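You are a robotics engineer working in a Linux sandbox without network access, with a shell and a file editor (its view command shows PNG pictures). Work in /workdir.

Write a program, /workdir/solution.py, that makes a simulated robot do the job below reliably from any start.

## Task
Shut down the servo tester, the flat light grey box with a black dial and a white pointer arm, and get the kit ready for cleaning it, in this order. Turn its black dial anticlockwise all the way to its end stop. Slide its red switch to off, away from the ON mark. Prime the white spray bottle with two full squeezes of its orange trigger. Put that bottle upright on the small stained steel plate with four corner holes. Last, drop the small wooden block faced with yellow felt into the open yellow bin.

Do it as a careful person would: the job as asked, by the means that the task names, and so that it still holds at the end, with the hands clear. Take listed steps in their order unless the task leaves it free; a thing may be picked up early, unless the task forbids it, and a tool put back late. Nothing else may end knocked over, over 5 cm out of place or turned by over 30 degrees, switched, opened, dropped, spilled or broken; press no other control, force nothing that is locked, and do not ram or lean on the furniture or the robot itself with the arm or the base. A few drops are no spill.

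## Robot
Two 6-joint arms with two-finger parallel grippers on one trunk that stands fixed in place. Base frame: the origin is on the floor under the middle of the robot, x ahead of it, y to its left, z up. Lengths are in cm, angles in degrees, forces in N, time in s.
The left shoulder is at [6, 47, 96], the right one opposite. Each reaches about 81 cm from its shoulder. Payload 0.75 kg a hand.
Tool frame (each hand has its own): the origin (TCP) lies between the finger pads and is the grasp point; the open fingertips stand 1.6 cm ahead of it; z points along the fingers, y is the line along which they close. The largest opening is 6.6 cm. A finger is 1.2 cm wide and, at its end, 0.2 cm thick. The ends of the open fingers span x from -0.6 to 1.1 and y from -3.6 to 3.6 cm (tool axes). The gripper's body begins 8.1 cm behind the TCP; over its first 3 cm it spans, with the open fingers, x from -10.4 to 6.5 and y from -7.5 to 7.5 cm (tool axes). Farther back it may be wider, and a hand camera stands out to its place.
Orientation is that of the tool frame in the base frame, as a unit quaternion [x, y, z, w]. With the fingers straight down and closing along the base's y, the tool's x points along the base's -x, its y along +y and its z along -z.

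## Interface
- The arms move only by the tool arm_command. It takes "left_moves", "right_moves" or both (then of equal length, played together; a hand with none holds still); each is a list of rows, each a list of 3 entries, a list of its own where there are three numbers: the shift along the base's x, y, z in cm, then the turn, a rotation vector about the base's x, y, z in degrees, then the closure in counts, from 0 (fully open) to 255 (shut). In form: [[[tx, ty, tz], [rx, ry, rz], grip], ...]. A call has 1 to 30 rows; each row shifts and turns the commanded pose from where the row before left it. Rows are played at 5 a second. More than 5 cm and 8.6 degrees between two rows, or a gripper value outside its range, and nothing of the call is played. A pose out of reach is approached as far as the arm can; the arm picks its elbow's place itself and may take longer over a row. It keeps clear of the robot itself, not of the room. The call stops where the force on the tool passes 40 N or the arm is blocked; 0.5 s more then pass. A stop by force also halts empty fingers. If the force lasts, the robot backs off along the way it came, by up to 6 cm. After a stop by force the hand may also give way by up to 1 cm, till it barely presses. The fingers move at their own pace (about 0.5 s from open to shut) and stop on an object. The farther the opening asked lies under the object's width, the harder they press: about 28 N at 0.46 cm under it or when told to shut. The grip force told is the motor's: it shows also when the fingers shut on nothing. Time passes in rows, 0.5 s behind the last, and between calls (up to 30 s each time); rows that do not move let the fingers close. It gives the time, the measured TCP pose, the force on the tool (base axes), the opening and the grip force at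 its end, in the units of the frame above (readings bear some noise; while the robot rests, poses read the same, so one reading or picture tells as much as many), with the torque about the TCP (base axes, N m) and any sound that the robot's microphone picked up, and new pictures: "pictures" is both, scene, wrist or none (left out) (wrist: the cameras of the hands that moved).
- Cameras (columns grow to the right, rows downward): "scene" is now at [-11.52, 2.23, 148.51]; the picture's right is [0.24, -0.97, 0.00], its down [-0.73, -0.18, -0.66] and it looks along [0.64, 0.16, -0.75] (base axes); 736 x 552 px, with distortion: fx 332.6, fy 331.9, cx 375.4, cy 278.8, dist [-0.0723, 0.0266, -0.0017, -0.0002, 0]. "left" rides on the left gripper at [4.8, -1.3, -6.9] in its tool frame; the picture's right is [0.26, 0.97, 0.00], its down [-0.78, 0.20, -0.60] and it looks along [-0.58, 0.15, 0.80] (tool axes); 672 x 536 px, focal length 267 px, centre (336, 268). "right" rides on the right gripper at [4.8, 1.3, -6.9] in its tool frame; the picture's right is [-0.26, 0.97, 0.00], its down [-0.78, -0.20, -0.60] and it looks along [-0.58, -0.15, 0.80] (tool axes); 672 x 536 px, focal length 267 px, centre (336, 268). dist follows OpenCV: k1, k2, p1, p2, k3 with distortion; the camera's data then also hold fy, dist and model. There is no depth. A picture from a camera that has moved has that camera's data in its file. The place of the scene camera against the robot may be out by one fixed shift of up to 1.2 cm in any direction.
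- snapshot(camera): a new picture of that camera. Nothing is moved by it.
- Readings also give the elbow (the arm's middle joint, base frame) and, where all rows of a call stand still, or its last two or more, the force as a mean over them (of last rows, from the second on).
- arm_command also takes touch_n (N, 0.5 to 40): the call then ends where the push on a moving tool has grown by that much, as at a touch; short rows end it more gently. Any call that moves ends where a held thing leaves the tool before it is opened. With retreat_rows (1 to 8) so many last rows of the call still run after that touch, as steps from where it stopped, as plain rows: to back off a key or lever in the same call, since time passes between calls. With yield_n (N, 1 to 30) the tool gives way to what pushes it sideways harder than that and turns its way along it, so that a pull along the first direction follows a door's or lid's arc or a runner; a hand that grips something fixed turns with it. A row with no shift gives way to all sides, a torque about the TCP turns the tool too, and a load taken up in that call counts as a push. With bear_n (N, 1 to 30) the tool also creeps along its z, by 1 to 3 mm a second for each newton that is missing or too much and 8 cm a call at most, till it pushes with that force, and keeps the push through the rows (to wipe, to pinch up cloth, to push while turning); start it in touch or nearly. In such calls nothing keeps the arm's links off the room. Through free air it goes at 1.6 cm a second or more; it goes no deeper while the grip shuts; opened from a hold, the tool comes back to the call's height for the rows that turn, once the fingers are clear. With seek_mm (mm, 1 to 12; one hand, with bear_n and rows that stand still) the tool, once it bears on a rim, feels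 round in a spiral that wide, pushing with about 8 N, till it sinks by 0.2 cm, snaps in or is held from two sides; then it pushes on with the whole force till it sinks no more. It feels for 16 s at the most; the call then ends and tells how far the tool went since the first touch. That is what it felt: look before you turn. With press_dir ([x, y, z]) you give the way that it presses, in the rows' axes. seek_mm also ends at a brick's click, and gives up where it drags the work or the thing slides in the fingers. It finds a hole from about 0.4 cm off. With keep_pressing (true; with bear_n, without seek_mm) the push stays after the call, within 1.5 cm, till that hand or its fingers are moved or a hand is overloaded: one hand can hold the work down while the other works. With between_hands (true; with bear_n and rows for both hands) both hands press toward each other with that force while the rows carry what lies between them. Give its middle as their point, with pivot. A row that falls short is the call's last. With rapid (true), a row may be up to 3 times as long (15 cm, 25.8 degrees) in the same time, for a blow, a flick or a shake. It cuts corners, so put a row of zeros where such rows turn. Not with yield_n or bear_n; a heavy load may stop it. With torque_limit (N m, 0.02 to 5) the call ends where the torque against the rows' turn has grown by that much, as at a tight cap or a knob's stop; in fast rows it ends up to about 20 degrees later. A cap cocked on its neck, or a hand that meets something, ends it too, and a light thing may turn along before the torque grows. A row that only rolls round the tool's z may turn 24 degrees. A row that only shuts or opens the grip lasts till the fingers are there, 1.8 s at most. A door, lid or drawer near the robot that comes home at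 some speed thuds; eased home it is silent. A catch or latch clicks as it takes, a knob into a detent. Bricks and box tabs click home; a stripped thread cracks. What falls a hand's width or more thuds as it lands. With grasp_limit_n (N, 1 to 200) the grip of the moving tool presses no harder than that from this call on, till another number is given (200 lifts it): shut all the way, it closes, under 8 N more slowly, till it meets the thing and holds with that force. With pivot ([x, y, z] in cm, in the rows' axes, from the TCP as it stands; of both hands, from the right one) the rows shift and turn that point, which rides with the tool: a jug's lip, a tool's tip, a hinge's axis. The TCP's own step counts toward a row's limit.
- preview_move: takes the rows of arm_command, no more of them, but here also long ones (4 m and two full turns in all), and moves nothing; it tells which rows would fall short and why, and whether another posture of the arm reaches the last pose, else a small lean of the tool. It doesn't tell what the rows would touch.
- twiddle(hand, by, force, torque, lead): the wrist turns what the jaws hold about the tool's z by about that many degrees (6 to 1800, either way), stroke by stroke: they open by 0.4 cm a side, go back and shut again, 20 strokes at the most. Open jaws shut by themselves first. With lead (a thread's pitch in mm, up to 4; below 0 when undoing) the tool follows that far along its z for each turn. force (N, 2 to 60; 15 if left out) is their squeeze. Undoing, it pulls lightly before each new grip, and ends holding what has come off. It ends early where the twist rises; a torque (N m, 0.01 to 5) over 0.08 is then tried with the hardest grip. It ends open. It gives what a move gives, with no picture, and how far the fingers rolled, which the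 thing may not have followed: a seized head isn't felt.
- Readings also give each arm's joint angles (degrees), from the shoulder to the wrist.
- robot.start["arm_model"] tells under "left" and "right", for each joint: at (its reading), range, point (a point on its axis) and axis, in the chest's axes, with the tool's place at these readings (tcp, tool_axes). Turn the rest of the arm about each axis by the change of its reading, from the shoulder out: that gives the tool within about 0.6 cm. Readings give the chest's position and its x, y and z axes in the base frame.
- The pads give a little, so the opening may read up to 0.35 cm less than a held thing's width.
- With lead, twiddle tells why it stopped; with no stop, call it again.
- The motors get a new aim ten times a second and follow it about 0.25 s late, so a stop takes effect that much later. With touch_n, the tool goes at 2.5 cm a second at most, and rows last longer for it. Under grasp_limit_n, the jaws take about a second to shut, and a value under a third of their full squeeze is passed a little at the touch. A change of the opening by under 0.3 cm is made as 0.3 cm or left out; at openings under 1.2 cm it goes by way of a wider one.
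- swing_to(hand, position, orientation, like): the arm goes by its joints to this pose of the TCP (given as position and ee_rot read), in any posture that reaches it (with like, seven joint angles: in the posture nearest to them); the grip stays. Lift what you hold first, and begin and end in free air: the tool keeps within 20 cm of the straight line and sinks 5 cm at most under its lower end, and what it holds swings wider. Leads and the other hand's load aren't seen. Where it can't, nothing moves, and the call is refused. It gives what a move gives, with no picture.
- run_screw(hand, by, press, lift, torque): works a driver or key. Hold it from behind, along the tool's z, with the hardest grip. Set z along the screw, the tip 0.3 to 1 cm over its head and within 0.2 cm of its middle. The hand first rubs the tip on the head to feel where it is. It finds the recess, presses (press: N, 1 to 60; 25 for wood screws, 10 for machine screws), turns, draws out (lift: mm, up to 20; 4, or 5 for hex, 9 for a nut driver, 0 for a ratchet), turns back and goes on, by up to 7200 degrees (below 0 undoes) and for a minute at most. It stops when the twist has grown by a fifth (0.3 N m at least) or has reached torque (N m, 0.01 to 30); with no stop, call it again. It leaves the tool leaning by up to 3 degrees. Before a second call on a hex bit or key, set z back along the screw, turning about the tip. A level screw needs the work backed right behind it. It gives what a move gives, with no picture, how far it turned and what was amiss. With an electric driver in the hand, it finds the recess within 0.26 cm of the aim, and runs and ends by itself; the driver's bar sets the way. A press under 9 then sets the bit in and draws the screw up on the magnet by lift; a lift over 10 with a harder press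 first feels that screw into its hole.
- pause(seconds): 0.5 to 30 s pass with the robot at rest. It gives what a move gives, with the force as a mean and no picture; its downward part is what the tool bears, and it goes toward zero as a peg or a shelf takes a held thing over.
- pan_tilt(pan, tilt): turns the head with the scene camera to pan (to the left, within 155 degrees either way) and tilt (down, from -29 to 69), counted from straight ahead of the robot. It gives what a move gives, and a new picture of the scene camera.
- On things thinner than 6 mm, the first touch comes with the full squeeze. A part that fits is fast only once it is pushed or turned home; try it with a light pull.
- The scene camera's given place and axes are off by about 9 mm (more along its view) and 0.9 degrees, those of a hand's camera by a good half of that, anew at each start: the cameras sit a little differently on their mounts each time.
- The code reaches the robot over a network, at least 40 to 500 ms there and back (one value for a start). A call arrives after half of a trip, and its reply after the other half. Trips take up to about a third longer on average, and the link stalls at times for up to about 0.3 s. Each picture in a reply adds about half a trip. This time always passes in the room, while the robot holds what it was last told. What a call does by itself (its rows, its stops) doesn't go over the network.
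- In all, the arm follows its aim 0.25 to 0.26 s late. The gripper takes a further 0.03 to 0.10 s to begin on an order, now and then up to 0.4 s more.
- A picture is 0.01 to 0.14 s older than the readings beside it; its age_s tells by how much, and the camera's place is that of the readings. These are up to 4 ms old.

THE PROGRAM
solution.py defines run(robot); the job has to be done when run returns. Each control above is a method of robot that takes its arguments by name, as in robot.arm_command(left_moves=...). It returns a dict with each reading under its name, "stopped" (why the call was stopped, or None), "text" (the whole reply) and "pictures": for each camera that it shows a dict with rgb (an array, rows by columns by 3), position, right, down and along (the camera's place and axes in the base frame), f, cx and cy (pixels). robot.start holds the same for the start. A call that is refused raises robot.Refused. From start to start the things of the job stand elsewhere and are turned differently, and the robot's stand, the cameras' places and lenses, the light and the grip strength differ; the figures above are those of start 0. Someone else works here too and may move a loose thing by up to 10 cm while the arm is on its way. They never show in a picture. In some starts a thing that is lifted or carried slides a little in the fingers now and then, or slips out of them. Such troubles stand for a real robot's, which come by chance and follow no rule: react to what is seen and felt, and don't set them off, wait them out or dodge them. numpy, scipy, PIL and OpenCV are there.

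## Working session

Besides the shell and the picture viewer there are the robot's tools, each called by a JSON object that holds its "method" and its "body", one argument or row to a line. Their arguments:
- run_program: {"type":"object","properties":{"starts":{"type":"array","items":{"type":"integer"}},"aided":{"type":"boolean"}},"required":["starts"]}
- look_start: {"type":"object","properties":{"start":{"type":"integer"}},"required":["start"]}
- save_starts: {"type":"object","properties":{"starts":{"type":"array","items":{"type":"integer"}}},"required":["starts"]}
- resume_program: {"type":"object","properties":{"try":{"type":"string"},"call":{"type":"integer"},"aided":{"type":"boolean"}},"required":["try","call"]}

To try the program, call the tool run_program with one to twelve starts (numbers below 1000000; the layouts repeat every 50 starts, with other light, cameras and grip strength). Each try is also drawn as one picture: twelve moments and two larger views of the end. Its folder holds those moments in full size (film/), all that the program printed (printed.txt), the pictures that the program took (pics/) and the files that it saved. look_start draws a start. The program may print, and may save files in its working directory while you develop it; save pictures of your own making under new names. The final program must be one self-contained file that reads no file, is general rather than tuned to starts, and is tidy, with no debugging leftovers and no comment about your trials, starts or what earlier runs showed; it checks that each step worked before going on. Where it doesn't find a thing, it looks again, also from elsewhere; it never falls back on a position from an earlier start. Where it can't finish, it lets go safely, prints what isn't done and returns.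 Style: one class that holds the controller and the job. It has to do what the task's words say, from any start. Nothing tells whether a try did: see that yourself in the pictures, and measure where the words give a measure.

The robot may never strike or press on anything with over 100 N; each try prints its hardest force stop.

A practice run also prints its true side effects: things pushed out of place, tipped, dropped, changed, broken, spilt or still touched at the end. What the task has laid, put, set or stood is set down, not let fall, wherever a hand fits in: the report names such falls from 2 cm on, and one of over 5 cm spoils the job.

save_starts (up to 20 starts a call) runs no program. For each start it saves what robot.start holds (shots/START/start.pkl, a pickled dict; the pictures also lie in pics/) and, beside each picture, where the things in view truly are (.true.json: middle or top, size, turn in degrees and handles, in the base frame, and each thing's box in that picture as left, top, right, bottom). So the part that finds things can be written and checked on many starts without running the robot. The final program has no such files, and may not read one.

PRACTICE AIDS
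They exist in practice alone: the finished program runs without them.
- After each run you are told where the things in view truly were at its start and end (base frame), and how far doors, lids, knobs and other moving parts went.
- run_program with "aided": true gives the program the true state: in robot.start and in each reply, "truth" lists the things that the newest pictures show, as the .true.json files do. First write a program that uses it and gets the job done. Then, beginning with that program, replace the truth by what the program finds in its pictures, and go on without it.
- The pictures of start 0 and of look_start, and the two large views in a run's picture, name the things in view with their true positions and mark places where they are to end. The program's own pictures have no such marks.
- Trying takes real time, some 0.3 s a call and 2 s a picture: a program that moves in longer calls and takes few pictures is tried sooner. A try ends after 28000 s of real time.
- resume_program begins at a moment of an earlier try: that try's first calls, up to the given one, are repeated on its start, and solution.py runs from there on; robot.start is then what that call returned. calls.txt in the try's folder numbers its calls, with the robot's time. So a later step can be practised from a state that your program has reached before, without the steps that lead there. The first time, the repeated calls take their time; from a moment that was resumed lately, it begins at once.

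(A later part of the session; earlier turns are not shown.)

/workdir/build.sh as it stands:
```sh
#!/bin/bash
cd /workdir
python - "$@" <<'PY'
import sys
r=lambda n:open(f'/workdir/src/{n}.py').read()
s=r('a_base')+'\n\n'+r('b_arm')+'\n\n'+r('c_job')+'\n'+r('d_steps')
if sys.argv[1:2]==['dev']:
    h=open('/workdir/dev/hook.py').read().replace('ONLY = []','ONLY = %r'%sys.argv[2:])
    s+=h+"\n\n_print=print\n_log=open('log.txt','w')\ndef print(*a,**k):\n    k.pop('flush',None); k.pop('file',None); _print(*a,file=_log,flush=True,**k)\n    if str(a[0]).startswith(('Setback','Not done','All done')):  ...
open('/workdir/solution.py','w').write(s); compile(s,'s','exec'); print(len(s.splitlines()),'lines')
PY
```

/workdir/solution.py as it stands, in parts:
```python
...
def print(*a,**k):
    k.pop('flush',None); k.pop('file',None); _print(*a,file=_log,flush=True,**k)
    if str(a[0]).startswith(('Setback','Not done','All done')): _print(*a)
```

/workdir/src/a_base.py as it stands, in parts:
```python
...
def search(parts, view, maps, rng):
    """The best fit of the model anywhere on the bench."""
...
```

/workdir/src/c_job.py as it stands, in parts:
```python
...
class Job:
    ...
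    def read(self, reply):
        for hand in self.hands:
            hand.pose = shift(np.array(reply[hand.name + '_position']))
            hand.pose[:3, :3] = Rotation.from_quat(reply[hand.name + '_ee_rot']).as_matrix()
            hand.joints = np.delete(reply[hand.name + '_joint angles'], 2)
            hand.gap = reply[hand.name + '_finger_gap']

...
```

{"method": "run_program", "body": {
  "starts": [39,33,255,263,265,279,251,252,267,274,260,266],
  "aided": true
}}

```text
start 39: the program ran to its end; ended at 90 s after 75 calls; force stops 0; side effects: none; picture: runs/046_start39/film.png
truly, at the start (base frame, cm): servo dial middle [57.4, -26.1, 94.3], turned to 80.0 degrees (shut 0.0, open 120.0); servo tester switch middle [55.6, -22.6, 93.8], slid to 1.0 (shut 0.0, open 1.0); flux remover bottle trigger middle [59.4, -0.2, 108.0], turned to -0.0 degrees (shut 0.0, open 20.0); flux remover bottle middle [56.7, -1.8, 101.2], turned -149.0 degrees; steel plate middle [62.0, 12.0, 90.2], turned -90.0 degrees; felt block middle [49.2, 8.8, 91.8], turned -145.0 degrees; parts bin middle [56.6, 38.3, 92.6], turned -94.0 degrees; sweep key middle [54.5, -29.2, 93.4], slid to -0.0 (shut 0.0, open 0.2); sanding block middle [54.0, 56.0, 91.5], turned -85.0 degrees; vice screw bar middle [38.6, 77.0, 94.6], turned to 0.0 degrees (shut 0.0, open 200.0); servo horn middle [58.6, -34.8, 95.8], turned to 20.1 degrees (shut -70.0, open 70.0); servo tester middle [58.0, -30.0, 92.7], turned -90.0 degrees; vice jaw middle [46.1, 77.0, 97.0], slid to 0.0 (shut 0.0, open 8.0)
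truly, at the end (base frame, cm): servo dial middle [55.8, -25.9, 94.3], turned to 0.0 degrees (shut 0.0, open 120.0); servo tester switch middle [52.7, -22.6, 93.8], slid to 0.01 (shut 0.0, open 1.0); flux remover bottle trigger middle [59.4, -0.2, 108.0], turned to -0.0 degrees (shut 0.0, open 20.0); flux remover bottle middle [56.7, -1.8, 101.2], turned -149.0 degrees; steel plate middle [62.0, 12.0, 90.2], turned -90.0 degrees; felt block middle [49.2, 8.8, 91.8], turned -145.0 degrees; parts bin middle [56.6, 38.3, 92.6], turned -94.0 degrees; vice screw bar middle [38.6, 77.0, 94.6], turned to 0.0 degrees (shut 0.0, open 200.0); vice jaw middle [46.1, 77.0, 97.0], slid to 0.0 (shut 0.0, open 8.0); sanding block middle [54.0, 56.0, 91.5], turned -85.0 degrees; servo horn middle [57.1, -33.5, 95.8], turned to -59.9 degrees (shut -70.0, open 70.0); sweep key middle [53.1, -29.2, 93.4], slid to -0.0 (shut 0.0, open 0.2)
truly, parts that move: servo dial turns from 0 (shut) to 120 (open) degrees: 80 at the start, 0 to 80 on the way, 0 at the end; servo tester switch slides from 0 (shut) to 10 (open) mm: 10 at the start, 0.1 to 10 on the way, 0.1 at the end; flux remover bottle trigger turns from 0 (shut) to 20 (open) degrees: -0 at the start, -0 to -0 on the way, -0 at the end; sweep key slides from 0 (shut) to 2 (open) mm: -0 at the start, -0 to -0 on the way, -0 at the end; vice screw bar turns from 0 (shut) to 200 (open) degrees: 0 at the start, 0 to 0 on the way, 0 at the end; servo horn turns from -70 (shut) to 70 (open) degrees: 20.1 at the start, -59.9 to 20.1 on the way, -59.9 at the end; vice jaw slides from 0 (shut) to 80 (open) mm: 0 at the start, 0 to 0 on the way, 0 at the end; test key slides from 0 (shut) to 2 (open) mm: -0 at the start, -0 to -0 on the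 way, -0 at the end
All done.

start 33: the program ran to its end; ended at 136 s after 101 calls; force stops 0; side effects: none; picture: runs/046_start33/film.png
truly, at the start (base frame, cm): servo dial middle [57.4, -21.1, 94.3], turned to 80.0 degrees (shut 0.0, open 120.0); servo tester switch middle [55.6, -17.6, 93.8], slid to 1.0 (shut 0.0, open 1.0); flux remover bottle middle [60.5, -7.7, 101.2], turned -176.0 degrees; steel plate middle [63.3, 14.4, 90.2], turned -93.0 degrees; felt block middle [51.6, 23.2, 91.8], turned 3.0 degrees; parts bin middle [59.5, 41.5, 92.6], turned -58.0 degrees; wire brush middle [51.5, -77.0, 92.0], turned -88.0 degrees
truly, at the end (base frame, cm): servo dial middle [57.0, -23.1, 94.3], turned to 0.0 degrees (shut 0.0, open 120.0); servo tester switch middle [54.0, -19.8, 93.8], slid to -0.0 (shut 0.0, open 1.0); flux remover bottle middle [60.5, -7.7, 101.2], turned -176.0 degrees; steel plate middle [63.3, 14.4, 90.2], turned -93.0 degrees; felt block middle [51.6, 23.2, 91.8], turned 3.0 degrees; parts bin middle [59.5, 41.5, 92.6], turned -58.0 degrees; sanding block middle [54.0, 61.0, 91.5], turned -85.0 degrees; vice screw bar middle [38.6, 82.0, 94.6], turned to 0.0 degrees (shut 0.0, open 200.0); vice jaw middle [46.1, 82.0, 97.0], slid to 0.0 (shut 0.0, open 8.0); servo horn middle [58.3, -30.7, 95.8], turned to -60.0 degrees (shut -70.0, open 70.0); sweep key middle [54.3, -26.4, 93.4], slid to -0.0 (shut 0.0, open 0.2)
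truly, parts that move: servo dial turns from 0 (shut) to 120 (open) degrees: 80 at the start, 0 to 80.1 on the way, 0 at the end; servo tester switch slides from 0 (shut) to 10 (open) mm: 10 at the start, -0 to 10 on the way, -0 at the end; servo horn turns from -70 (shut) to 70 (open) degrees: 20 at the start, -60 to 20 on the way, -60 at the end; vice jaw slides from 0 (shut) to 80 (open) mm: 0 at the start, 0 to 0 on the way, 0 at the end; vice screw bar turns from 0 (shut) to 200 (open) degrees: 0 at the start, 0 to 0 on the way, 0 at the end; sweep key slides from 0 (shut) to 2 (open) mm: -0 at the start, -0 to -0 on the way, -0 at the end; test key slides from 0 (shut) to 2 (open) mm: -0 at the start, -0 to -0 on the way, -0 at the end; flux remover bottle trigger turns from 0 (shut) to 20 (open) degrees: -0 at the start, -0 to -0 on the way, -0 at the end
All done.

start 255: the program ran to its end; ended at 175 s after 147 calls; force stops 0; side effects: none; picture: runs/046_start255/film.png
truly, at the start (base frame, cm): servo dial middle [62.4, -26.1, 94.3], turned to 80.0 degrees (shut 0.0, open 120.0); servo tester switch middle [60.6, -22.6, 93.8], slid to 1.0 (shut 0.0, open 1.0); flux remover bottle trigger middle [62.6, -17.5, 108.0], turned to -0.0 degrees (shut 0.0, open 20.0); flux remover bottle middle [62.2, -14.4, 101.2], turned 97.0 degrees; steel plate middle [67.0, 12.0, 90.2], turned -90.0 degrees; felt block middle [56.6, 1.4, 91.8], turned 55.0 degrees; parts bin middle [64.1, 32.5, 92.6], turned -56.0 degrees; wire brush middle [56.5, -82.0, 92.0], turned -88.0 degrees
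truly, at the end (base frame, cm): servo dial middle [61.4, -26.1, 94.3], turned to 0.0 degrees (shut 0.0, open 120.0); servo tester switch middle [58.6, -22.6, 93.8], slid to -0.0 (shut 0.0, open 1.0); flux remover bottle middle [61.8, -10.1, 101.2], turned 160.0 degrees; steel plate middle [67.0, 12.0, 90.2], turned -90.0 degrees; felt block middle [56.6, 1.4, 91.8], turned 55.0 degrees; parts bin middle [64.1, 32.5, 92.6], turned -56.0 degrees; vice screw bar middle [43.6, 77.0, 94.6], turned to 0.0 degrees (shut 0.0, open 200.0); vice jaw middle [51.1, 77.0, 97.0], slid to 0.0 (shut 0.0, open 8.0); sanding block middle [59.0, 56.0, 91.5], turned -85.0 degrees; servo horn middle [62.3, -33.7, 95.8], turned to -60.0 degrees (shut -70.0, open 70.0)
truly, parts that move: servo dial turns from 0 (shut) to 120 (open) degrees: 80 at the start, 0 to 80 on the way, 0 at the end; servo tester switch slides from 0 (shut) to 10 (open) mm: 10 at the start, -0 to 10 on the way, -0 at the end; flux remover bottle trigger turns from 0 (shut) to 20 (open) degrees: -0 at the start, -0 to -0 on the way, -0 at the end; vice jaw slides from 0 (shut) to 80 (open) mm: 0 at the start, 0 to 0 on the way, 0 at the end; vice screw bar turns from 0 (shut) to 200 (open) degrees: 0 at the start, 0 to 0 on the way, 0 at the end; servo horn turns from -70 (shut) to 70 (open) degrees: 20 at the start, -60 to 20 on the way, -60 at the end; sweep key slides from 0 (shut) to 2 (open) mm: -0 at the start, -0 to -0 on the way, -0 at the end; test key slides from 0 (shut) to 2 (open) mm: -0 at the start, -0 to -0 on the way, -0 at the end
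All done.

start 263: the program ran to its end; ended at 117 s after 72 calls; force stops 0; side effects: none; picture: runs/046_start263/film.png
truly, at the start (base frame, cm): servo dial middle [57.4, -21.1, 94.3], turned to 80.0 degrees (shut 0.0, open 120.0); servo tester switch middle [55.6, -17.6, 93.8], slid to 1.0 (shut 0.0, open 1.0); flux remover bottle trigger middle [54.7, -1.1, 108.0], turned to -0.0 degrees (shut 0.0, open 20.0); flux remover bottle middle [53.4, -3.8, 101.2], turned -116.0 degrees; steel plate middle [62.0, 17.0, 90.2], turned -90.0 degrees; felt block middle [51.7, 9.9, 91.8], turned -178.0 degrees; parts bin middle [61.4, 39.7, 92.6], turned 35.0 degrees; sweep key middle [54.5, -24.2, 93.4], slid to -0.0 (shut 0.0, open 0.2); servo horn middle [58.6, -29.8, 95.8], turned to 20.0 degrees (shut -70.0, open 70.0); servo tester middle [58.0, -25.0, 92.7], turned -90.0 degrees
truly, at the end (base frame, cm): servo dial middle [56.7, -20.9, 94.3], turned to 0.0 degrees (shut 0.0, open 120.0); servo tester switch middle [53.7, -17.5, 93.8], slid to -0.0 (shut 0.0, open 1.0); flux remover bottle trigger middle [54.7, -1.1, 108.0], turned to -0.0 degrees (shut 0.0, open 20.0); flux remover bottle middle [53.4, -3.8, 101.2], turned -116.0 degrees; steel plate middle [62.0, 17.0, 90.2], turned -90.0 degrees; felt block middle [51.7, 9.9, 91.8], turned -178.0 degrees; parts bin middle [61.4, 39.7, 92.6], turned 35.0 degrees; sanding block middle [54.0, 61.0, 91.5], turned -85.0 degrees; vice screw bar middle [38.6, 82.0, 94.6], turned to 0.0 degrees (shut 0.0, open 200.0); vice jaw middle [46.1, 82.0, 97.0], slid to 0.0 (shut 0.0, open 8.0); servo horn middle [57.9, -28.4, 95.8], turned to -60.0 degrees (shut -70.0, open 70.0); wire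 brush middle [51.5, -77.0, 92.0], turned -88.0 degrees
truly, parts that move: servo dial turns from 0 (shut) to 120 (open) degrees: 80 at the start, 0 to 80 on the way, 0 at the end; servo tester switch slides from 0 (shut) to 10 (open) mm: 10 at the start, -0 to 10 on the way, -0 at the end; flux remover bottle trigger turns from 0 (shut) to 20 (open) degrees: -0 at the start, -0 to -0 on the way, -0 at the end; sweep key slides from 0 (shut) to 2 (open) mm: -0 at the start, -0 to -0 on the way, -0 at the end; servo horn turns from -70 (shut) to 70 (open) degrees: 20 at the start, -60 to 20 on the way, -60 at the end; vice screw bar turns from 0 (shut) to 200 (open) degrees: 0 at the start, 0 to 0 on the way, 0 at the end; vice jaw slides from 0 (shut) to 80 (open) mm: 0 at the start, 0 to 0 on the way, 0 at the end; test key slides from 0 (shut) to 2 (open) mm: -0 at the start, -0 to -0 on the way, -0 at the end
All done.

start 265: the program ran to its end; ended at 149 s after 106 calls; force stops 0; side effects: none; picture: runs/046_start265/film.png
truly, at the start (base frame, cm): servo dial middle [52.4, -31.1, 94.3], turned to 80.0 degrees (shut 0.0, open 120.0); servo tester switch middle [50.6, -27.6, 93.8], slid to 1.0 (shut 0.0, open 1.0); flux remover bottle trigger middle [47.1, -21.7, 108.0], turned to -0.0 degrees (shut 0.0, open 20.0); flux remover bottle middle [47.0, -18.6, 101.2], turned 93.0 degrees; steel plate middle [55.8, 5.1, 90.2], turned -81.0 degrees; felt block middle [43.5, -1.3, 91.8], turned 112.0 degrees; parts bin middle [45.0, 24.0, 92.6], turned 26.0 degrees; sanding block middle [49.0, 51.0, 91.5], turned -85.0 degrees; vice screw bar middle [33.6, 72.0, 94.6], turned to 0.0 degrees (shut 0.0, open 200.0); vice jaw middle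 [41.1, 72.0, 97.0], slid to 0.0 (shut 0.0, open 8.0); sweep key middle [49.5, -34.2, 93.4], slid to -0.0 (shut 0.0, open 0.2); servo horn middle [53.6, -39.8, 95.8], turned to 20.1 degrees (shut -70.0, open 70.0); servo tester middle [53.0, -35.0, 92.7], turned -90.0 degrees; printed panel middle [62.0, 51.0, 90.6], turned -87.0 degrees
truly, at the end (base frame, cm): servo dial middle [52.2, -31.4, 94.3], turned to 0.0 degrees (shut 0.0, open 120.0); servo tester switch middle [49.3, -27.9, 93.8], slid to -0.0 (shut 0.0, open 1.0); flux remover bottle trigger middle [47.1, -21.7, 108.0], turned to -0.0 degrees (shut 0.0, open 20.0); flux remover bottle middle [47.0, -18.6, 101.2], turned 93.0 degrees; steel plate middle [55.8, 5.1, 90.2], turned -81.0 degrees; felt block middle [43.5, -1.3, 91.8], turned 112.0 degrees; parts bin middle [45.0, 24.0, 92.6], turned 26.0 degrees; vice screw bar middle [33.6, 72.0, 94.6], turned to 0.0 degrees (shut 0.0, open 200.0); vice jaw middle [41.1, 72.0, 97.0], slid to 0.0 (shut 0.0, open 8.0); sanding block middle [49.0, 51.0, 91.5], turned -85.0 degrees; servo horn middle [53.1, -39.0, 95.8], turned to -60.0 degrees (shut -70.0, open 70.0); sweep key middle [49.3, -34.5, 93.4], slid to -0.0 (shut 0.0, open 0.2); servo tester middle [52.8, -35.3, 92.7], turned -89.0 degrees; printed panel middle [62.0, 51.0, 90.6], turned -87.0 degrees
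truly, parts that move: servo dial turns from 0 (shut) to 120 (open) degrees: 80 at the start, -0 to 80.2 on the way, 0 at the end; servo tester switch slides from 0 (shut) to 10 (open) mm: 10 at the start, -0 to 10 on the way, -0 at the end; flux remover bottle trigger turns from 0 (shut) to 20 (open) degrees: -0 at the start, -0 to -0 on the way, -0 at the end; vice screw bar turns from 0 (shut) to 200 (open) degrees: 0 at the start, 0 to 0 on the way, 0 at the end; vice jaw slides from 0 (shut) to 80 (open) mm: 0 at the start, 0 to 0 on the way, 0 at the end; sweep key slides from 0 (shut) to 2 (open) mm: -0 at the start, -0 to -0 on the way, -0 at the end; servo horn turns from -70 (shut) to 70 (open) degrees: 20.1 at the start, -60 to 20.1 on the way, -60 at the end; test key slides from 0 (shut) to 2 (open) mm: -0 at the start, -0 to -0 on the way, -0 at the end
All done.

start 279: the program ran to its end; ended at 92 s after 75 calls; force stops 0; side effects: none; picture: runs/046_start279/film.png
truly, at the start (base frame, cm): servo dial middle [57.4, -31.1, 94.3], turned to 80.0 degrees (shut 0.0, open 120.0); servo tester switch middle [55.6, -27.6, 93.8], slid to 1.0 (shut 0.0, open 1.0); flux remover bottle trigger middle [57.7, -20.5, 108.0], turned to -0.0 degrees (shut 0.0, open 20.0); flux remover bottle middle [54.8, -19.5, 101.2], turned 161.0 degrees; steel plate middle [61.7, 5.9, 90.2], turned -99.0 degrees; felt block middle [47.7, 15.9, 91.8], turned -85.0 degrees; parts bin middle [61.6, 22.4, 92.6], turned -17.0 degrees; vice screw bar middle [38.6, 72.0, 94.6], turned to 0.0 degrees (shut 0.0, open 200.0); sanding block middle [54.0, 51.0, 91.5], turned -85.0 degrees; vice jaw middle [46.1, 72.0, 97.0], slid to 0.0 (shut 0.0,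 open 8.0); sweep key middle [54.5, -34.2, 93.4], slid to -0.0 (shut 0.0, open 0.2); servo tester middle [58.0, -35.0, 92.7], turned -90.0 degrees; servo horn middle [58.6, -39.8, 95.8], turned to 20.1 degrees (shut -70.0, open 70.0)
truly, at the end (base frame, cm): servo dial middle [56.2, -32.4, 94.3], turned to 0.0 degrees (shut 0.0, open 120.0); servo tester switch middle [53.6, -28.7, 93.8], slid to -0.0 (shut 0.0, open 1.0); flux remover bottle middle [54.8, -19.5, 101.2], turned 161.0 degrees; steel plate middle [61.7, 5.9, 90.2], turned -99.0 degrees; felt block middle [47.7, 15.9, 91.8], turned -85.0 degrees; parts bin middle [61.6, 22.4, 92.6], turned -17.0 degrees; vice screw bar middle [38.6, 72.0, 94.6], turned to 0.0 degrees (shut 0.0, open 200.0); vice jaw middle [46.1, 72.0, 97.0], slid to 0.0 (shut 0.0, open 8.0); sanding block middle [54.0, 51.0, 91.5], turned -85.0 degrees; servo horn middle [56.6, -40.0, 95.8], turned to -60.0 degrees (shut -70.0, open 70.0); sweep key middle [53.1, -35.3, 93.4], slid to -0.0 (shut 0.0, open 0.2); servo tester middle [56.6, -36.3, 92.7], turned -93.0 degrees
truly, parts that move: servo dial turns from 0 (shut) to 120 (open) degrees: 80 at the start, 0 to 80 on the way, 0 at the end; servo tester switch slides from 0 (shut) to 10 (open) mm: 10 at the start, -0 to 10 on the way, -0 at the end; flux remover bottle trigger turns from 0 (shut) to 20 (open) degrees: -0 at the start, -0 to -0 on the way, -0 at the end; vice screw bar turns from 0 (shut) to 200 (open) degrees: 0 at the start, 0 to 0 on the way, 0 at the end; vice jaw slides from 0 (shut) to 80 (open) mm: 0 at the start, 0 to 0 on the way, 0 at the end; sweep key slides from 0 (shut) to 2 (open) mm: -0 at the start, -0 to -0 on the way, -0 at the end; servo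 horn turns from -70 (shut) to 70 (open) degrees: 20.1 at the start, -60 to 20.1 on the way, -60 at the end; test key slides from 0 (shut) to 2 (open) mm: -0 at the start, -0 to -0 on the way, -0 at the end
All done.

start 251: the program ran to its end; ended at 77 s after 52 calls; force stops 0; side effects: none; picture: runs/046_start251/film.png
truly, at the start (base frame, cm): servo dial middle [37.4, -36.1, 94.3], turned to 80.0 degrees (shut 0.0, open 120.0); servo tester switch middle [35.6, -32.6, 93.8], slid to 1.0 (shut 0.0, open 1.0); flux remover bottle trigger middle [32.2, -25.9, 108.0], turned to -0.0 degrees (shut 0.0, open 20.0); flux remover bottle middle [29.1, -25.4, 101.2], turned 171.0 degrees; steel plate middle [45.8, -5.0, 90.2], turned 95.0 degrees; felt block middle [38.3, 14.2, 91.8], turned -174.0 degrees; parts bin middle [34.0, 26.5, 92.6], turned -126.0 degrees; sanding block middle [34.0, 46.0, 91.5], turned -85.0 degrees; sweep key middle [34.5, -39.2, 93.4], slid to -0.0 (shut 0.0, open 0.2); servo horn middle [38.6, -44.8, 95.8], turned to 20.1 degrees (shut -70.0, open 70.0); vice jaw middle [26.1, 67.0, 97.0], slid to 0.0 (shut 0.0, open 8.0); servo tester middle [38.0, -40.0, 92.7], turned -90.0 degrees; printed panel middle [47.0, 46.0, 90.6], turned -87.0 degrees; vice screw bar middle [18.6, 67.0, 94.6], turned to 0.0 degrees (shut 0.0, open 200.0); servo middle [55.7, 48.0, 92.0], turned -96.0 degrees; servo middle [55.7, 55.5, 92.0], turned -88.0 degrees
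truly, at the end (base frame, cm): servo dial middle [36.8, -36.1, 94.3], turned to 0.0 degrees (shut 0.0, open 120.0); servo tester switch middle [33.9, -32.7, 93.8], slid to 0.0 (shut 0.0, open 1.0); flux remover bottle trigger middle [32.2, -25.9, 108.0], turned to -0.0 degrees (shut 0.0, open 20.0); flux remover bottle middle [29.1, -25.4, 101.2], turned 171.0 degrees; steel plate middle [45.8, -5.0, 90.2], turned 95.0 degrees; felt block middle [38.3, 14.2, 91.8], turned -174.0 degrees; parts bin middle [34.0, 26.5, 92.6], turned -126.0 degrees; servo horn middle [37.8, -43.7, 95.8], turned to -60.0 degrees (shut -70.0, open 70.0); vice jaw middle [26.1, 67.0, 97.0], slid to 0.0 (shut 0.0, open 8.0); sanding block middle [34.0, 46.0, 91.5], turned -85.0 degrees; sweep key middle [34.0, -39.3, 93.4], slid to -0.0 (shut 0.0, open 0.2); vice screw bar middle [18.6, 67.0, 94.6], turned to 0.0 degrees (shut 0.0, open 200.0); servo tester middle [37.5, -40.0, 92.7], turned -88.0 degrees; printed panel middle [47.0, 46.0, 90.6], turned -87.0 degrees; test key middle [52.9, -51.0, 93.0], slid to -0.0 (shut 0.0, open 0.2); spare fuse middle [53.0, -60.5, 91.8], turned -90.0 degrees
truly, parts that move: servo dial turns from 0 (shut) to 120 (open) degrees: 80 at the start, -0 to 81.2 on the way, 0 at the end; servo tester switch slides from 0 (shut) to 10 (open) mm: 10 at the start, -0 to 10 on the way, 0 at the end; flux remover bottle trigger turns from 0 (shut) to 20 (open) degrees: -0 at the start, -0 to -0 on the way, -0 at the end; sweep key slides from 0 (shut) to 2 (open) mm: -0 at the start, -0 to -0 on the way, -0 at the end; servo horn turns from -70 (shut) to 70 (open) degrees: 20.1 at the start, -60 to 21 on the way, -60 at the end; vice jaw slides from 0 (shut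) to 80 (open) mm: 0 at the start, 0 to 0 on the way, 0 at the end; vice screw bar turns from 0 (shut) to 200 (open) degrees: 0 at the start, 0 to 0 on the way, 0 at the end; test key slides from 0 (shut) to 2 (open) mm: -0 at the start, -0 to -0 on the way, -0 at the end
All done.

start 252: the program ran to its end; ended at 58 s after 49 calls; force stops 0; side effects: none; picture: runs/046_start252/film.png
truly, at the start (base frame, cm): servo dial middle [52.4, -41.1, 94.3], turned to 80.0 degrees (shut 0.0, open 120.0); servo tester switch middle [50.6, -37.6, 93.8], slid to 1.0 (shut 0.0, open 1.0); flux remover bottle trigger middle [55.4, -26.0, 108.0], turned to -0.0 degrees (shut 0.0, open 20.0); flux remover bottle middle [56.9, -28.7, 101.2], turned -61.0 degrees; steel plate middle [57.0, -3.0, 90.2], turned -90.0 degrees; felt block middle [45.6, 0.6, 91.8], turned 73.0 degrees; parts bin middle [55.8, 21.4, 92.6], turned -28.0 degrees; vice screw bar middle [33.6, 62.0, 94.6], turned to 0.0 degrees (shut 0.0, open 200.0); vice jaw middle [41.1, 62.0, 97.0], slid to 0.0 (shut 0.0, open 8.0); sweep key middle [49.5, -44.2, 93.4], slid to -0.0 (shut 0.0, open 0.2); sanding block middle [49.0, 41.0, 91.5], turned -85.0 degrees; servo horn middle [53.6, -49.8, 95.8], turned to 20.1 degrees (shut -70.0, open 70.0); servo tester middle [53.0, -45.0, 92.7], turned -90.0 degrees; printed panel middle [62.0, 41.0, 90.6], turned -87.0 degrees
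truly, at the end (base frame, cm): servo dial middle [51.6, -41.6, 94.3], turned to 0.0 degrees (shut 0.0, open 120.0); servo tester switch middle [48.7, -38.2, 93.8], slid to -0.0 (shut 0.0, open 1.0); flux remover bottle trigger middle [55.4, -26.0, 108.0], turned to -0.0 degrees (shut 0.0, open 20.0); flux remover bottle middle [56.9, -28.7, 101.2], turned -61.0 degrees; steel plate middle [57.0, -3.0, 90.2], turned -90.0 degrees; felt block middle [45.6, 0.6, 91.8], turned 73.0 degrees; parts bin middle [55.8, 21.4, 92.6], turned -28.0 degrees; vice screw bar middle [33.6, 62.0, 94.6], turned to 0.0 degrees (shut 0.0, open 200.0); vice jaw middle [41.1, 62.0, 97.0], slid to 0.0 (shut 0.0, open 8.0); sweep key middle [48.8, -44.8, 93.4], slid to -0.0 (shut 0.0, open 0.2); servo horn middle [52.7, -49.2, 95.8], turned to -60.0 degrees (shut -70.0, open 70.0); sanding block middle [49.0, 41.0, 91.5], turned -85.0 degrees; servo tester middle [52.3, -45.4, 92.7], turned -88.0 degrees
truly, parts that move: servo dial turns from 0 (shut) to 120 (open) degrees: 80 at the start, -0 to 80.1 on the way, 0 at the end; servo tester switch slides from 0 (shut) to 10 (open) mm: 10 at the start, -0 to 10 on the way, -0 at the end; flux remover bottle trigger turns from 0 (shut) to 20 (open) degrees: -0 at the start, -0 to -0 on the way, -0 at the end; vice screw bar turns from 0 (shut) to 200 (open) degrees: 0 at the start, 0 to 0 on the way, 0 at the end; vice jaw slides from 0 (shut) to 80 (open) mm: 0 at the start, 0 to 0 on the way, 0 at the end; sweep key slides from 0 (shut) to 2 (open) mm: -0 at the start, -0 to -0 on the way, -0 at the end; servo horn turns from -70 (shut) to 70 (open) degrees: 20.1 at the start, -60 to 20.1 on the way, -60 at the end; test key slides from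 0 (shut) to 2 (open) mm: -0 at the start, -0 to -0 on the way, -0 at the end
All done.

start 267: the program ran to its end; ended at 93 s after 79 calls; force stops 0; side effects: none; picture: runs/046_start267/film.png
truly, at the start (base frame, cm): servo dial middle [57.4, -26.1, 94.3], turned to 80.0 degrees (shut 0.0, open 120.0); servo tester switch middle [55.6, -22.6, 93.8], slid to 1.0 (shut 0.0, open 1.0); flux remover bottle trigger middle [47.6, 0.6, 108.0], turned to -0.0 degrees (shut 0.0, open 20.0); flux remover bottle middle [47.5, 3.6, 101.2], turned 92.0 degrees; steel plate middle [61.1, 1.8, 90.2], turned 123.0 degrees; felt block middle [50.6, 15.4, 91.8], turned -7.0 degrees; parts bin middle [52.4, 34.2, 92.6], turned -123.0 degrees; wire brush middle [51.5, -82.0, 92.0], turned -88.0 degrees
truly, at the end (base frame, cm): servo dial middle [56.4, -26.5, 94.3], turned to 0.0 degrees (shut 0.0, open 120.0); servo tester switch middle [53.4, -23.2, 93.8], slid to -0.0 (shut 0.0, open 1.0); flux remover bottle trigger middle [47.6, 0.6, 108.0], turned to -0.0 degrees (shut 0.0, open 20.0); flux remover bottle middle [47.5, 3.6, 101.2], turned 92.0 degrees; steel plate middle [61.1, 1.8, 90.2], turned 123.0 degrees; felt block middle [50.6, 15.4, 91.8], turned -7.0 degrees; parts bin middle [52.4, 34.2, 92.6], turned -123.0 degrees; vice screw bar middle [38.6, 77.0, 94.6], turned to 0.0 degrees (shut 0.0, open 200.0); vice jaw middle [46.1, 77.0, 97.0], slid to 0.0 (shut 0.0, open 8.0); sanding block middle [54.0, 56.0, 91.5], turned -85.0 degrees; servo horn middle [57.6, -34.1, 95.8], turned to -60.0 degrees (shut -70.0, open 70.0); sweep key middle [53.6, -29.8, 93.4], slid to -0.0 (shut 0.0, open 0.2); servo tester middle [57.2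, -30.4, 92.7], turned -87.0 degrees
truly, parts that move: servo dial turns from 0 (shut) to 120 (open) degrees: 80 at the start, -0 to 81.1 on the way, 0 at the end; servo tester switch slides from 0 (shut) to 10 (open) mm: 10 at the start, -0 to 10 on the way, -0 at the end; flux remover bottle trigger turns from 0 (shut) to 20 (open) degrees: -0 at the start, -0 to -0 on the way, -0 at the end; servo horn turns from -70 (shut) to 70 (open) degrees: 20 at the start, -60 to 20.9 on the way, -60 at the end; sweep key slides from 0 (shut) to 2 (open) mm: -0 at the start, -0 to -0 on the way, -0 at the end; vice screw bar turns from 0 (shut) to 200 (open) degrees: 0 at the start, 0 to 0 on the way, 0 at the end; vice jaw slides from 0 (shut) to 80 (open) mm: 0 at the start, 0 to 0 on the way, 0 at the end; test key slides from 0 (shut) to 2 (open) mm: -0 at the start, -0 to -0 on the way, -0 at the end
All done.

start 274: the program ran to its end; ended at 95 s after 77 calls; force stops 0; side effects: none; picture: runs/046_start274/film.png
truly, at the start (base frame, cm): servo dial middle [62.4, -31.1, 94.3], turned to 80.0 degrees (shut 0.0, open 120.0); servo tester switch middle [60.6, -27.6, 93.8], slid to 1.0 (shut 0.0, open 1.0); flux remover bottle trigger middle [70.0, -14.7, 108.0], turned to -0.0 degrees (shut 0.0, open 20.0); flux remover bottle middle [69.4, -11.7, 101.2], turned 102.0 degrees; steel plate middle [65.4, 4.3, 90.2], turned -90.0 degrees; felt block middle [55.3, 0.3, 91.8], turned 89.0 degrees; parts bin middle [58.8, 30.2, 92.6], turned 146.0 degrees; sweep key middle [59.5, -34.2, 93.4], slid to -0.0 (shut 0.0, open 0.2); servo tester middle [63.0, -35.0, 92.7], turned -90.0 degrees
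truly, at the end (base frame, cm): servo dial middle [61.5, -31.4, 94.3], turned to 0.0 degrees (shut 0.0, open 120.0); servo tester switch middle [58.6, -28.0, 93.8], slid to -0.0 (shut 0.0, open 1.0); flux remover bottle trigger middle [70.0, -14.7, 108.0], turned to -0.0 degrees (shut 0.0, open 20.0); flux remover bottle middle [69.4, -11.7, 101.2], turned 102.0 degrees; steel plate middle [65.4, 4.3, 90.2], turned -90.0 degrees; felt block middle [55.3, 0.3, 91.8], turned 89.0 degrees; parts bin middle [58.8, 30.2, 92.6], turned 146.0 degrees; vice screw bar middle [43.6, 72.0, 94.6], turned to 0.0 degrees (shut 0.0, open 200.0); vice jaw middle [51.1, 72.0, 97.0], slid to 0.0 (shut 0.0, open 8.0); sanding block middle [59.0, 51.0, 91.5], turned -85.0 degrees; servo horn middle [62.6, -39.0, 95.8], turned to -60.0 degrees (shut -70.0, open 70.0); sweep key middle [58.7, -34.6, 93.4], slid to -0.0 (shut 0.0, open 0.2)
truly, parts that move: servo dial turns from 0 (shut) to 120 (open) degrees: 80 at the start, 0 to 80 on the way, 0 at the end; servo tester switch slides from 0 (shut) to 10 (open) mm: 10 at the start, -0 to 10 on the way, -0 at the end; flux remover bottle trigger turns from 0 (shut) to 20 (open) degrees: -0 at the start, -0 to -0 on the way, -0 at the end; sweep key slides from 0 (shut) to 2 (open) mm: -0 at the start, -0 to -0 on the way, -0 at the end; servo horn turns from -70 (shut) to 70 (open) degrees: 20 at the start, -60 to 20 on the way, -60 at the end; vice screw bar turns from 0 (shut) to 200 (open) degrees: 0 at the start, 0 to 0 on the way, 0 at the end; vice jaw slides from 0 (shut) to 80 (open) mm: 0 at the start, 0 to 0 on the way, 0 at the end; test key slides from 0 (shut) to 2 (open) mm: -0 at the start, -0 to -0 on the way, -0 at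 the end
All done.

start 260: the program ran to its end; ended at 95 s after 71 calls; force stops 0; side effects: none; picture: runs/046_start260/film.png
truly, at the start (base frame, cm): servo dial middle [57.4, -26.1, 94.3], turned to 80.0 degrees (shut 0.0, open 120.0); servo tester switch middle [55.6, -22.6, 93.8], slid to 1.0 (shut 0.0, open 1.0); flux remover bottle trigger middle [47.7, -4.9, 108.0], turned to -0.0 degrees (shut 0.0, open 20.0); flux remover bottle middle [49.6, -2.6, 101.2], turned 49.0 degrees; steel plate middle [62.6, 16.4, 90.2], turned -81.0 degrees; felt block middle [50.8, 20.1, 91.8], turned -148.0 degrees; parts bin middle [66.0, 37.6, 92.6], turned -32.0 degrees; wire brush middle [51.5, -82.0, 92.0], turned -88.0 degrees
truly, at the end (base frame, cm): servo dial middle [56.7, -26.5, 94.3], turned to 0.0 degrees (shut 0.0, open 120.0); servo tester switch middle [53.8, -23.1, 93.8], slid to -0.0 (shut 0.0, open 1.0); flux remover bottle trigger middle [47.7, -4.9, 108.0], turned to -0.0 degrees (shut 0.0, open 20.0); flux remover bottle middle [49.6, -2.6, 101.2], turned 49.0 degrees; steel plate middle [62.6, 16.4, 90.2], turned -81.0 degrees; felt block middle [50.8, 20.1, 91.8], turned -148.0 degrees; parts bin middle [66.0, 37.6, 92.6], turned -32.0 degrees; vice screw bar middle [38.6, 77.0, 94.6], turned to 0.0 degrees (shut 0.0, open 200.0); vice jaw middle [46.1, 77.0, 97.0], slid to 0.0 (shut 0.0, open 8.0); sanding block middle [54.0, 56.0, 91.5], turned -85.0 degrees; servo horn middle [57.8, -34.1, 95.8], turned to -60.0 degrees (shut -70.0, open 70.0); sweep key middle [53.9, -29.7, 93.4], slid to -0.0 (shut 0.0, open 0.2); servo tester middle [57.4, -30.4, 92.7], turned -89.0 degrees
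truly, parts that move: servo dial turns from 0 (shut) to 120 (open) degrees: 80 at the start, 0 to 80 on the way, 0 at the end; servo tester switch slides from 0 (shut) to 10 (open) mm: 10 at the start, -0 to 10 on the way, -0 at the end; flux remover bottle trigger turns from 0 (shut) to 20 (open) degrees: -0 at the start, -0 to -0 on the way, -0 at the end; servo horn turns from -70 (shut) to 70 (open) degrees: 20 at the start, -60 to 20 on the way, -60 at the end; sweep key slides from 0 (shut) to 2 (open) mm: -0 at the start, -0 to -0 on the way, -0 at the end; vice screw bar turns from 0 (shut) to 200 (open) degrees: 0 at the start, 0 to 0 on the way, 0 at the end; vice jaw slides from 0 (shut) to 80 (open) mm: 0 at the start, 0 to 0 on the way, 0 at the end; test key slides from 0 (shut) to 2 (open) mm: -0 at the start, -0 to -0 on the way, -0 at the end
All done.

start 266: the program ran to its end; ended at 100 s after 83 calls; force stops 0; side effects: none; picture: runs/046_start266/film.png
truly, at the start (base frame, cm): servo dial middle [57.4, -26.1, 94.3], turned to 80.0 degrees (shut 0.0, open 120.0); servo tester switch middle [55.6, -22.6, 93.8], slid to 1.0 (shut 0.0, open 1.0); flux remover bottle trigger middle [59.7, -14.5, 108.0], turned to -0.0 degrees (shut 0.0, open 20.0); flux remover bottle middle [56.8, -13.5, 101.2], turned 160.0 degrees; steel plate middle [63.2, 6.8, 90.2], turned 4.0 degrees; felt block middle [48.4, 0.9, 91.8], turned -135.0 degrees; parts bin middle [59.6, 39.7, 92.6], turned -133.0 degrees; sweep key middle [54.5, -29.2, 93.4], slid to -0.0 (shut 0.0, open 0.2); servo horn middle [58.6, -34.8, 95.8], turned to 20.1 degrees (shut -70.0, open 70.0); servo tester middle [58.0, -30.0, 92.7], turned -90.0 degrees
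truly, at the end (base frame, cm): servo dial middle [56.3, -27.0, 94.3], turned to 0.0 degrees (shut 0.0, open 120.0); servo tester switch middle [53.2, -23.8, 93.8], slid to -0.0 (shut 0.0, open 1.0); flux remover bottle middle [56.8, -13.5, 101.2], turned 160.0 degrees; steel plate middle [63.2, 6.8, 90.2], turned 4.0 degrees; felt block middle [48.4, 0.9, 91.8], turned -135.0 degrees; parts bin middle [59.6, 39.7, 92.6], turned -133.0 degrees; vice screw bar middle [38.6, 77.0, 94.6], turned to 0.0 degrees (shut 0.0, open 200.0); vice jaw middle [46.1, 77.0, 97.0], slid to 0.0 (shut 0.0, open 8.0); sanding block middle [54.0, 56.0, 91.5], turned -85.0 degrees; servo horn middle [57.8, -34.5, 95.8], turned to -60.0 degrees (shut -70.0, open 70.0); sweep key middle [53.7, -30.3, 93.4], slid to -0.0 (shut 0.0, open 0.2); servo tester middle [57.2, -30.8, 92.7], turned -85.0 degrees
truly, parts that move: servo dial turns from 0 (shut) to 120 (open) degrees: 80 at the start, 0 to 80 on the way, 0 at the end; servo tester switch slides from 0 (shut) to 10 (open) mm: 10 at the start, -0 to 10 on the way, -0 at the end; flux remover bottle trigger turns from 0 (shut) to 20 (open) degrees: -0 at the start, -0 to -0 on the way, -0 at the end; sweep key slides from 0 (shut) to 2 (open) mm: -0 at the start, -0 to -0 on the way, -0 at the end; servo horn turns from -70 (shut) to 70 (open) degrees: 20.1 at the start, -60 to 20.1 on the way, -60 at the end; vice screw bar turns from 0 (shut) to 200 (open) degrees: 0 at the start, 0 to 0 on the way, 0 at the end; vice jaw slides from 0 (shut) to 80 (open) mm: 0 at the start, 0 to 0 on the way, 0 at the end; test key slides from 0 (shut) to 2 (open) mm: -0 at the start, -0 to -0 on the way, -0 at the end
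All done.
```

```bash
cd /workdir && cat > dev/dl.py <<'E'
import re,glob,sys
for f in sorted(glob.glob(f'runs/{sys.argv[1]}*/log.txt')):
    t=open(f).read().split('== slide')[0]
    print(f[5:-8])
    for seg in t.split('== turn')[1:]:
        p=re.search(r'plan (\w+).*?cost ([\d.]+) heading (-?\d+) lean (\d+)',seg)
        d=re.findall(r'servo dial ([-\d.]+) > ([-\d.]+)',seg)
        print('   ',p and p.groups(),'marks',re.findall(r'dial_mark (\S+)',seg),'dial',d and (d[0][0],min(float(b) for a,b in d),d[-1][1]),re.findall(r'heard : (.*)',seg),re.findall(r'Setback.*',seg),'last look',re.findall(r'look tester score ([\d.]+)',seg)[-1:])
E
python3 dev/dl.py 046
```

```text
046_start251
    ('tester', '1.34', '-104', '0') marks ['-19.5', '60.0'] dial ('80.0', -0.0, '-0.0') ['click, click'] [] last look ['0.60']
046_start252
    ('tester', '1.98', '-16', '24') marks ['-21.0', '60.0'] dial ('80.0', -0.0, '-0.0') ['click, click'] [] last look ['0.46']
046_start255
    ('bottle', '1.16', '4', '88') marks [] dial [] [] [] last look []
    ('tester', '2.74', '-15', '36') marks ['-19.5', '13.5'] dial ('80.0', 44.4, '44.4') ['click'] [] last look ['0.57']
    ('tester', '2.74', '-15', '36') marks ['13.5', '48.0'] dial ('44.4', 12.1, '12.1') [] [] last look ['0.56']
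    ('tester', '2.60', '-29', '36') marks ['45.0', '57.0'] dial ('12.1', 0.1, '0.1') ['click'] [] last look ['0.48']
046_start260
    ('tester', '2.23', '-15', '24') marks ['-22.5', '30.0'] dial ('80.0', 30.1, '30.7') ['click'] [] last look ['0.52']
    ('tester', '2.05', '-15', '24') marks ['28.5', '58.5'] dial ('30.7', 0.0, '0.0') ['click'] [] last look ['0.55']
046_start263
    ('tester', '2.99', '14', '36') marks ['-18.0', '30.0'] dial ('80.0', 31.1, '31.1') ['click'] [] last look ['0.47']
    ('tester', '2.99', '15', '36') marks ['27.0', '60.0'] dial ('31.1', 0.2, '0.2') ['click'] [] last look ['0.47']
046_start265
    ('tester', '3.47', '46', '36') marks ['-16.5', '15.0'] dial ('80.0', 46.1, '46.1') ['click'] [] last look ['0.59']
    ('tester', '3.23', '32', '24') marks ['13.5', '61.5'] dial ('46.1', -0.0, '-0.0') ['click'] [] last look ['0.46']
    ('tester', '3.38', '31', '24') marks ['60.0', '60.0'] dial ('0.0', -0.0, '-0.0') [] [] last look ['0.47']
046_start266
    ('tester', '2.68', '15', '24') marks ['-21.0', '22.5'] dial ('80.0', 38.4, '38.4') ['click'] [] last look ['0.40']
    ('tester', '2.78', '17', '24') marks ['21.0', '57.0'] dial ('38.4', 0.2, '0.2') ['click'] [] last look ['0.42']
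046_start267
    ('tester', '1.97', '-28', '36') marks ['-24.0', '19.5'] dial ('80.0', 39.0, '39.0') ['click'] [] last look ['0.57']
    ('tester', '1.80', '-28', '24') marks ['21.0', '60.0'] dial ('39.0', -0.0, '-0.0') ['click'] [] last look ['0.55']
046_start274
    ('tester', '2.03', '-30', '36') marks ['-21.0', '28.5'] dial ('80.0', 31.3, '31.3') ['click'] [] last look ['0.60']
    ('tester', '2.00', '-30', '36') marks ['30.0', '58.5'] dial ('31.3', 0.0, '0.0') ['click'] [] last look ['0.54']
046_start279
    ('tester', '3.00', '15', '24') marks ['-16.5', '19.5'] dial ('80.0', 39.7, '39.7') ['click'] [] last look ['0.52']
    ('tester', '3.15', '17', '24') marks ['21.0', '60.0'] dial ('39.7', 0.0, '0.0') ['click'] [] last look ['0.51']
046_start33
    ('tester', '3.09', '15', '36') marks ['-19.5', '12.0'] dial ('80.0', 48.3, '48.7') ['click'] [] last look ['0.63']
    ('tester', '2.99', '2', '36') marks ['10.5', '58.5'] dial ('48.7', 0.0, '0.0') ['click'] [] last look ['0.39']
    ('tester', '2.82', '1', '24') marks ['57.0', '58.5'] dial ('-0.0', 0.1, '0.1') [] [] last look ['0.55']
046_start39
    ('tester', '2.12', '-29', '36') marks ['-24.0', '31.5'] dial ('80.0', 28.1, '28.5') ['click'] [] last look ['0.49']
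    ('tester', '1.92', '-29', '36') marks ['30.0', '60.0'] dial ('28.5', 0.2, '0.2') ['click'] [] last look ['0.47']
```

```bash
cd /workdir && cp -r src src_v6 && ./build.sh dev
```

```text
1639 lines
```

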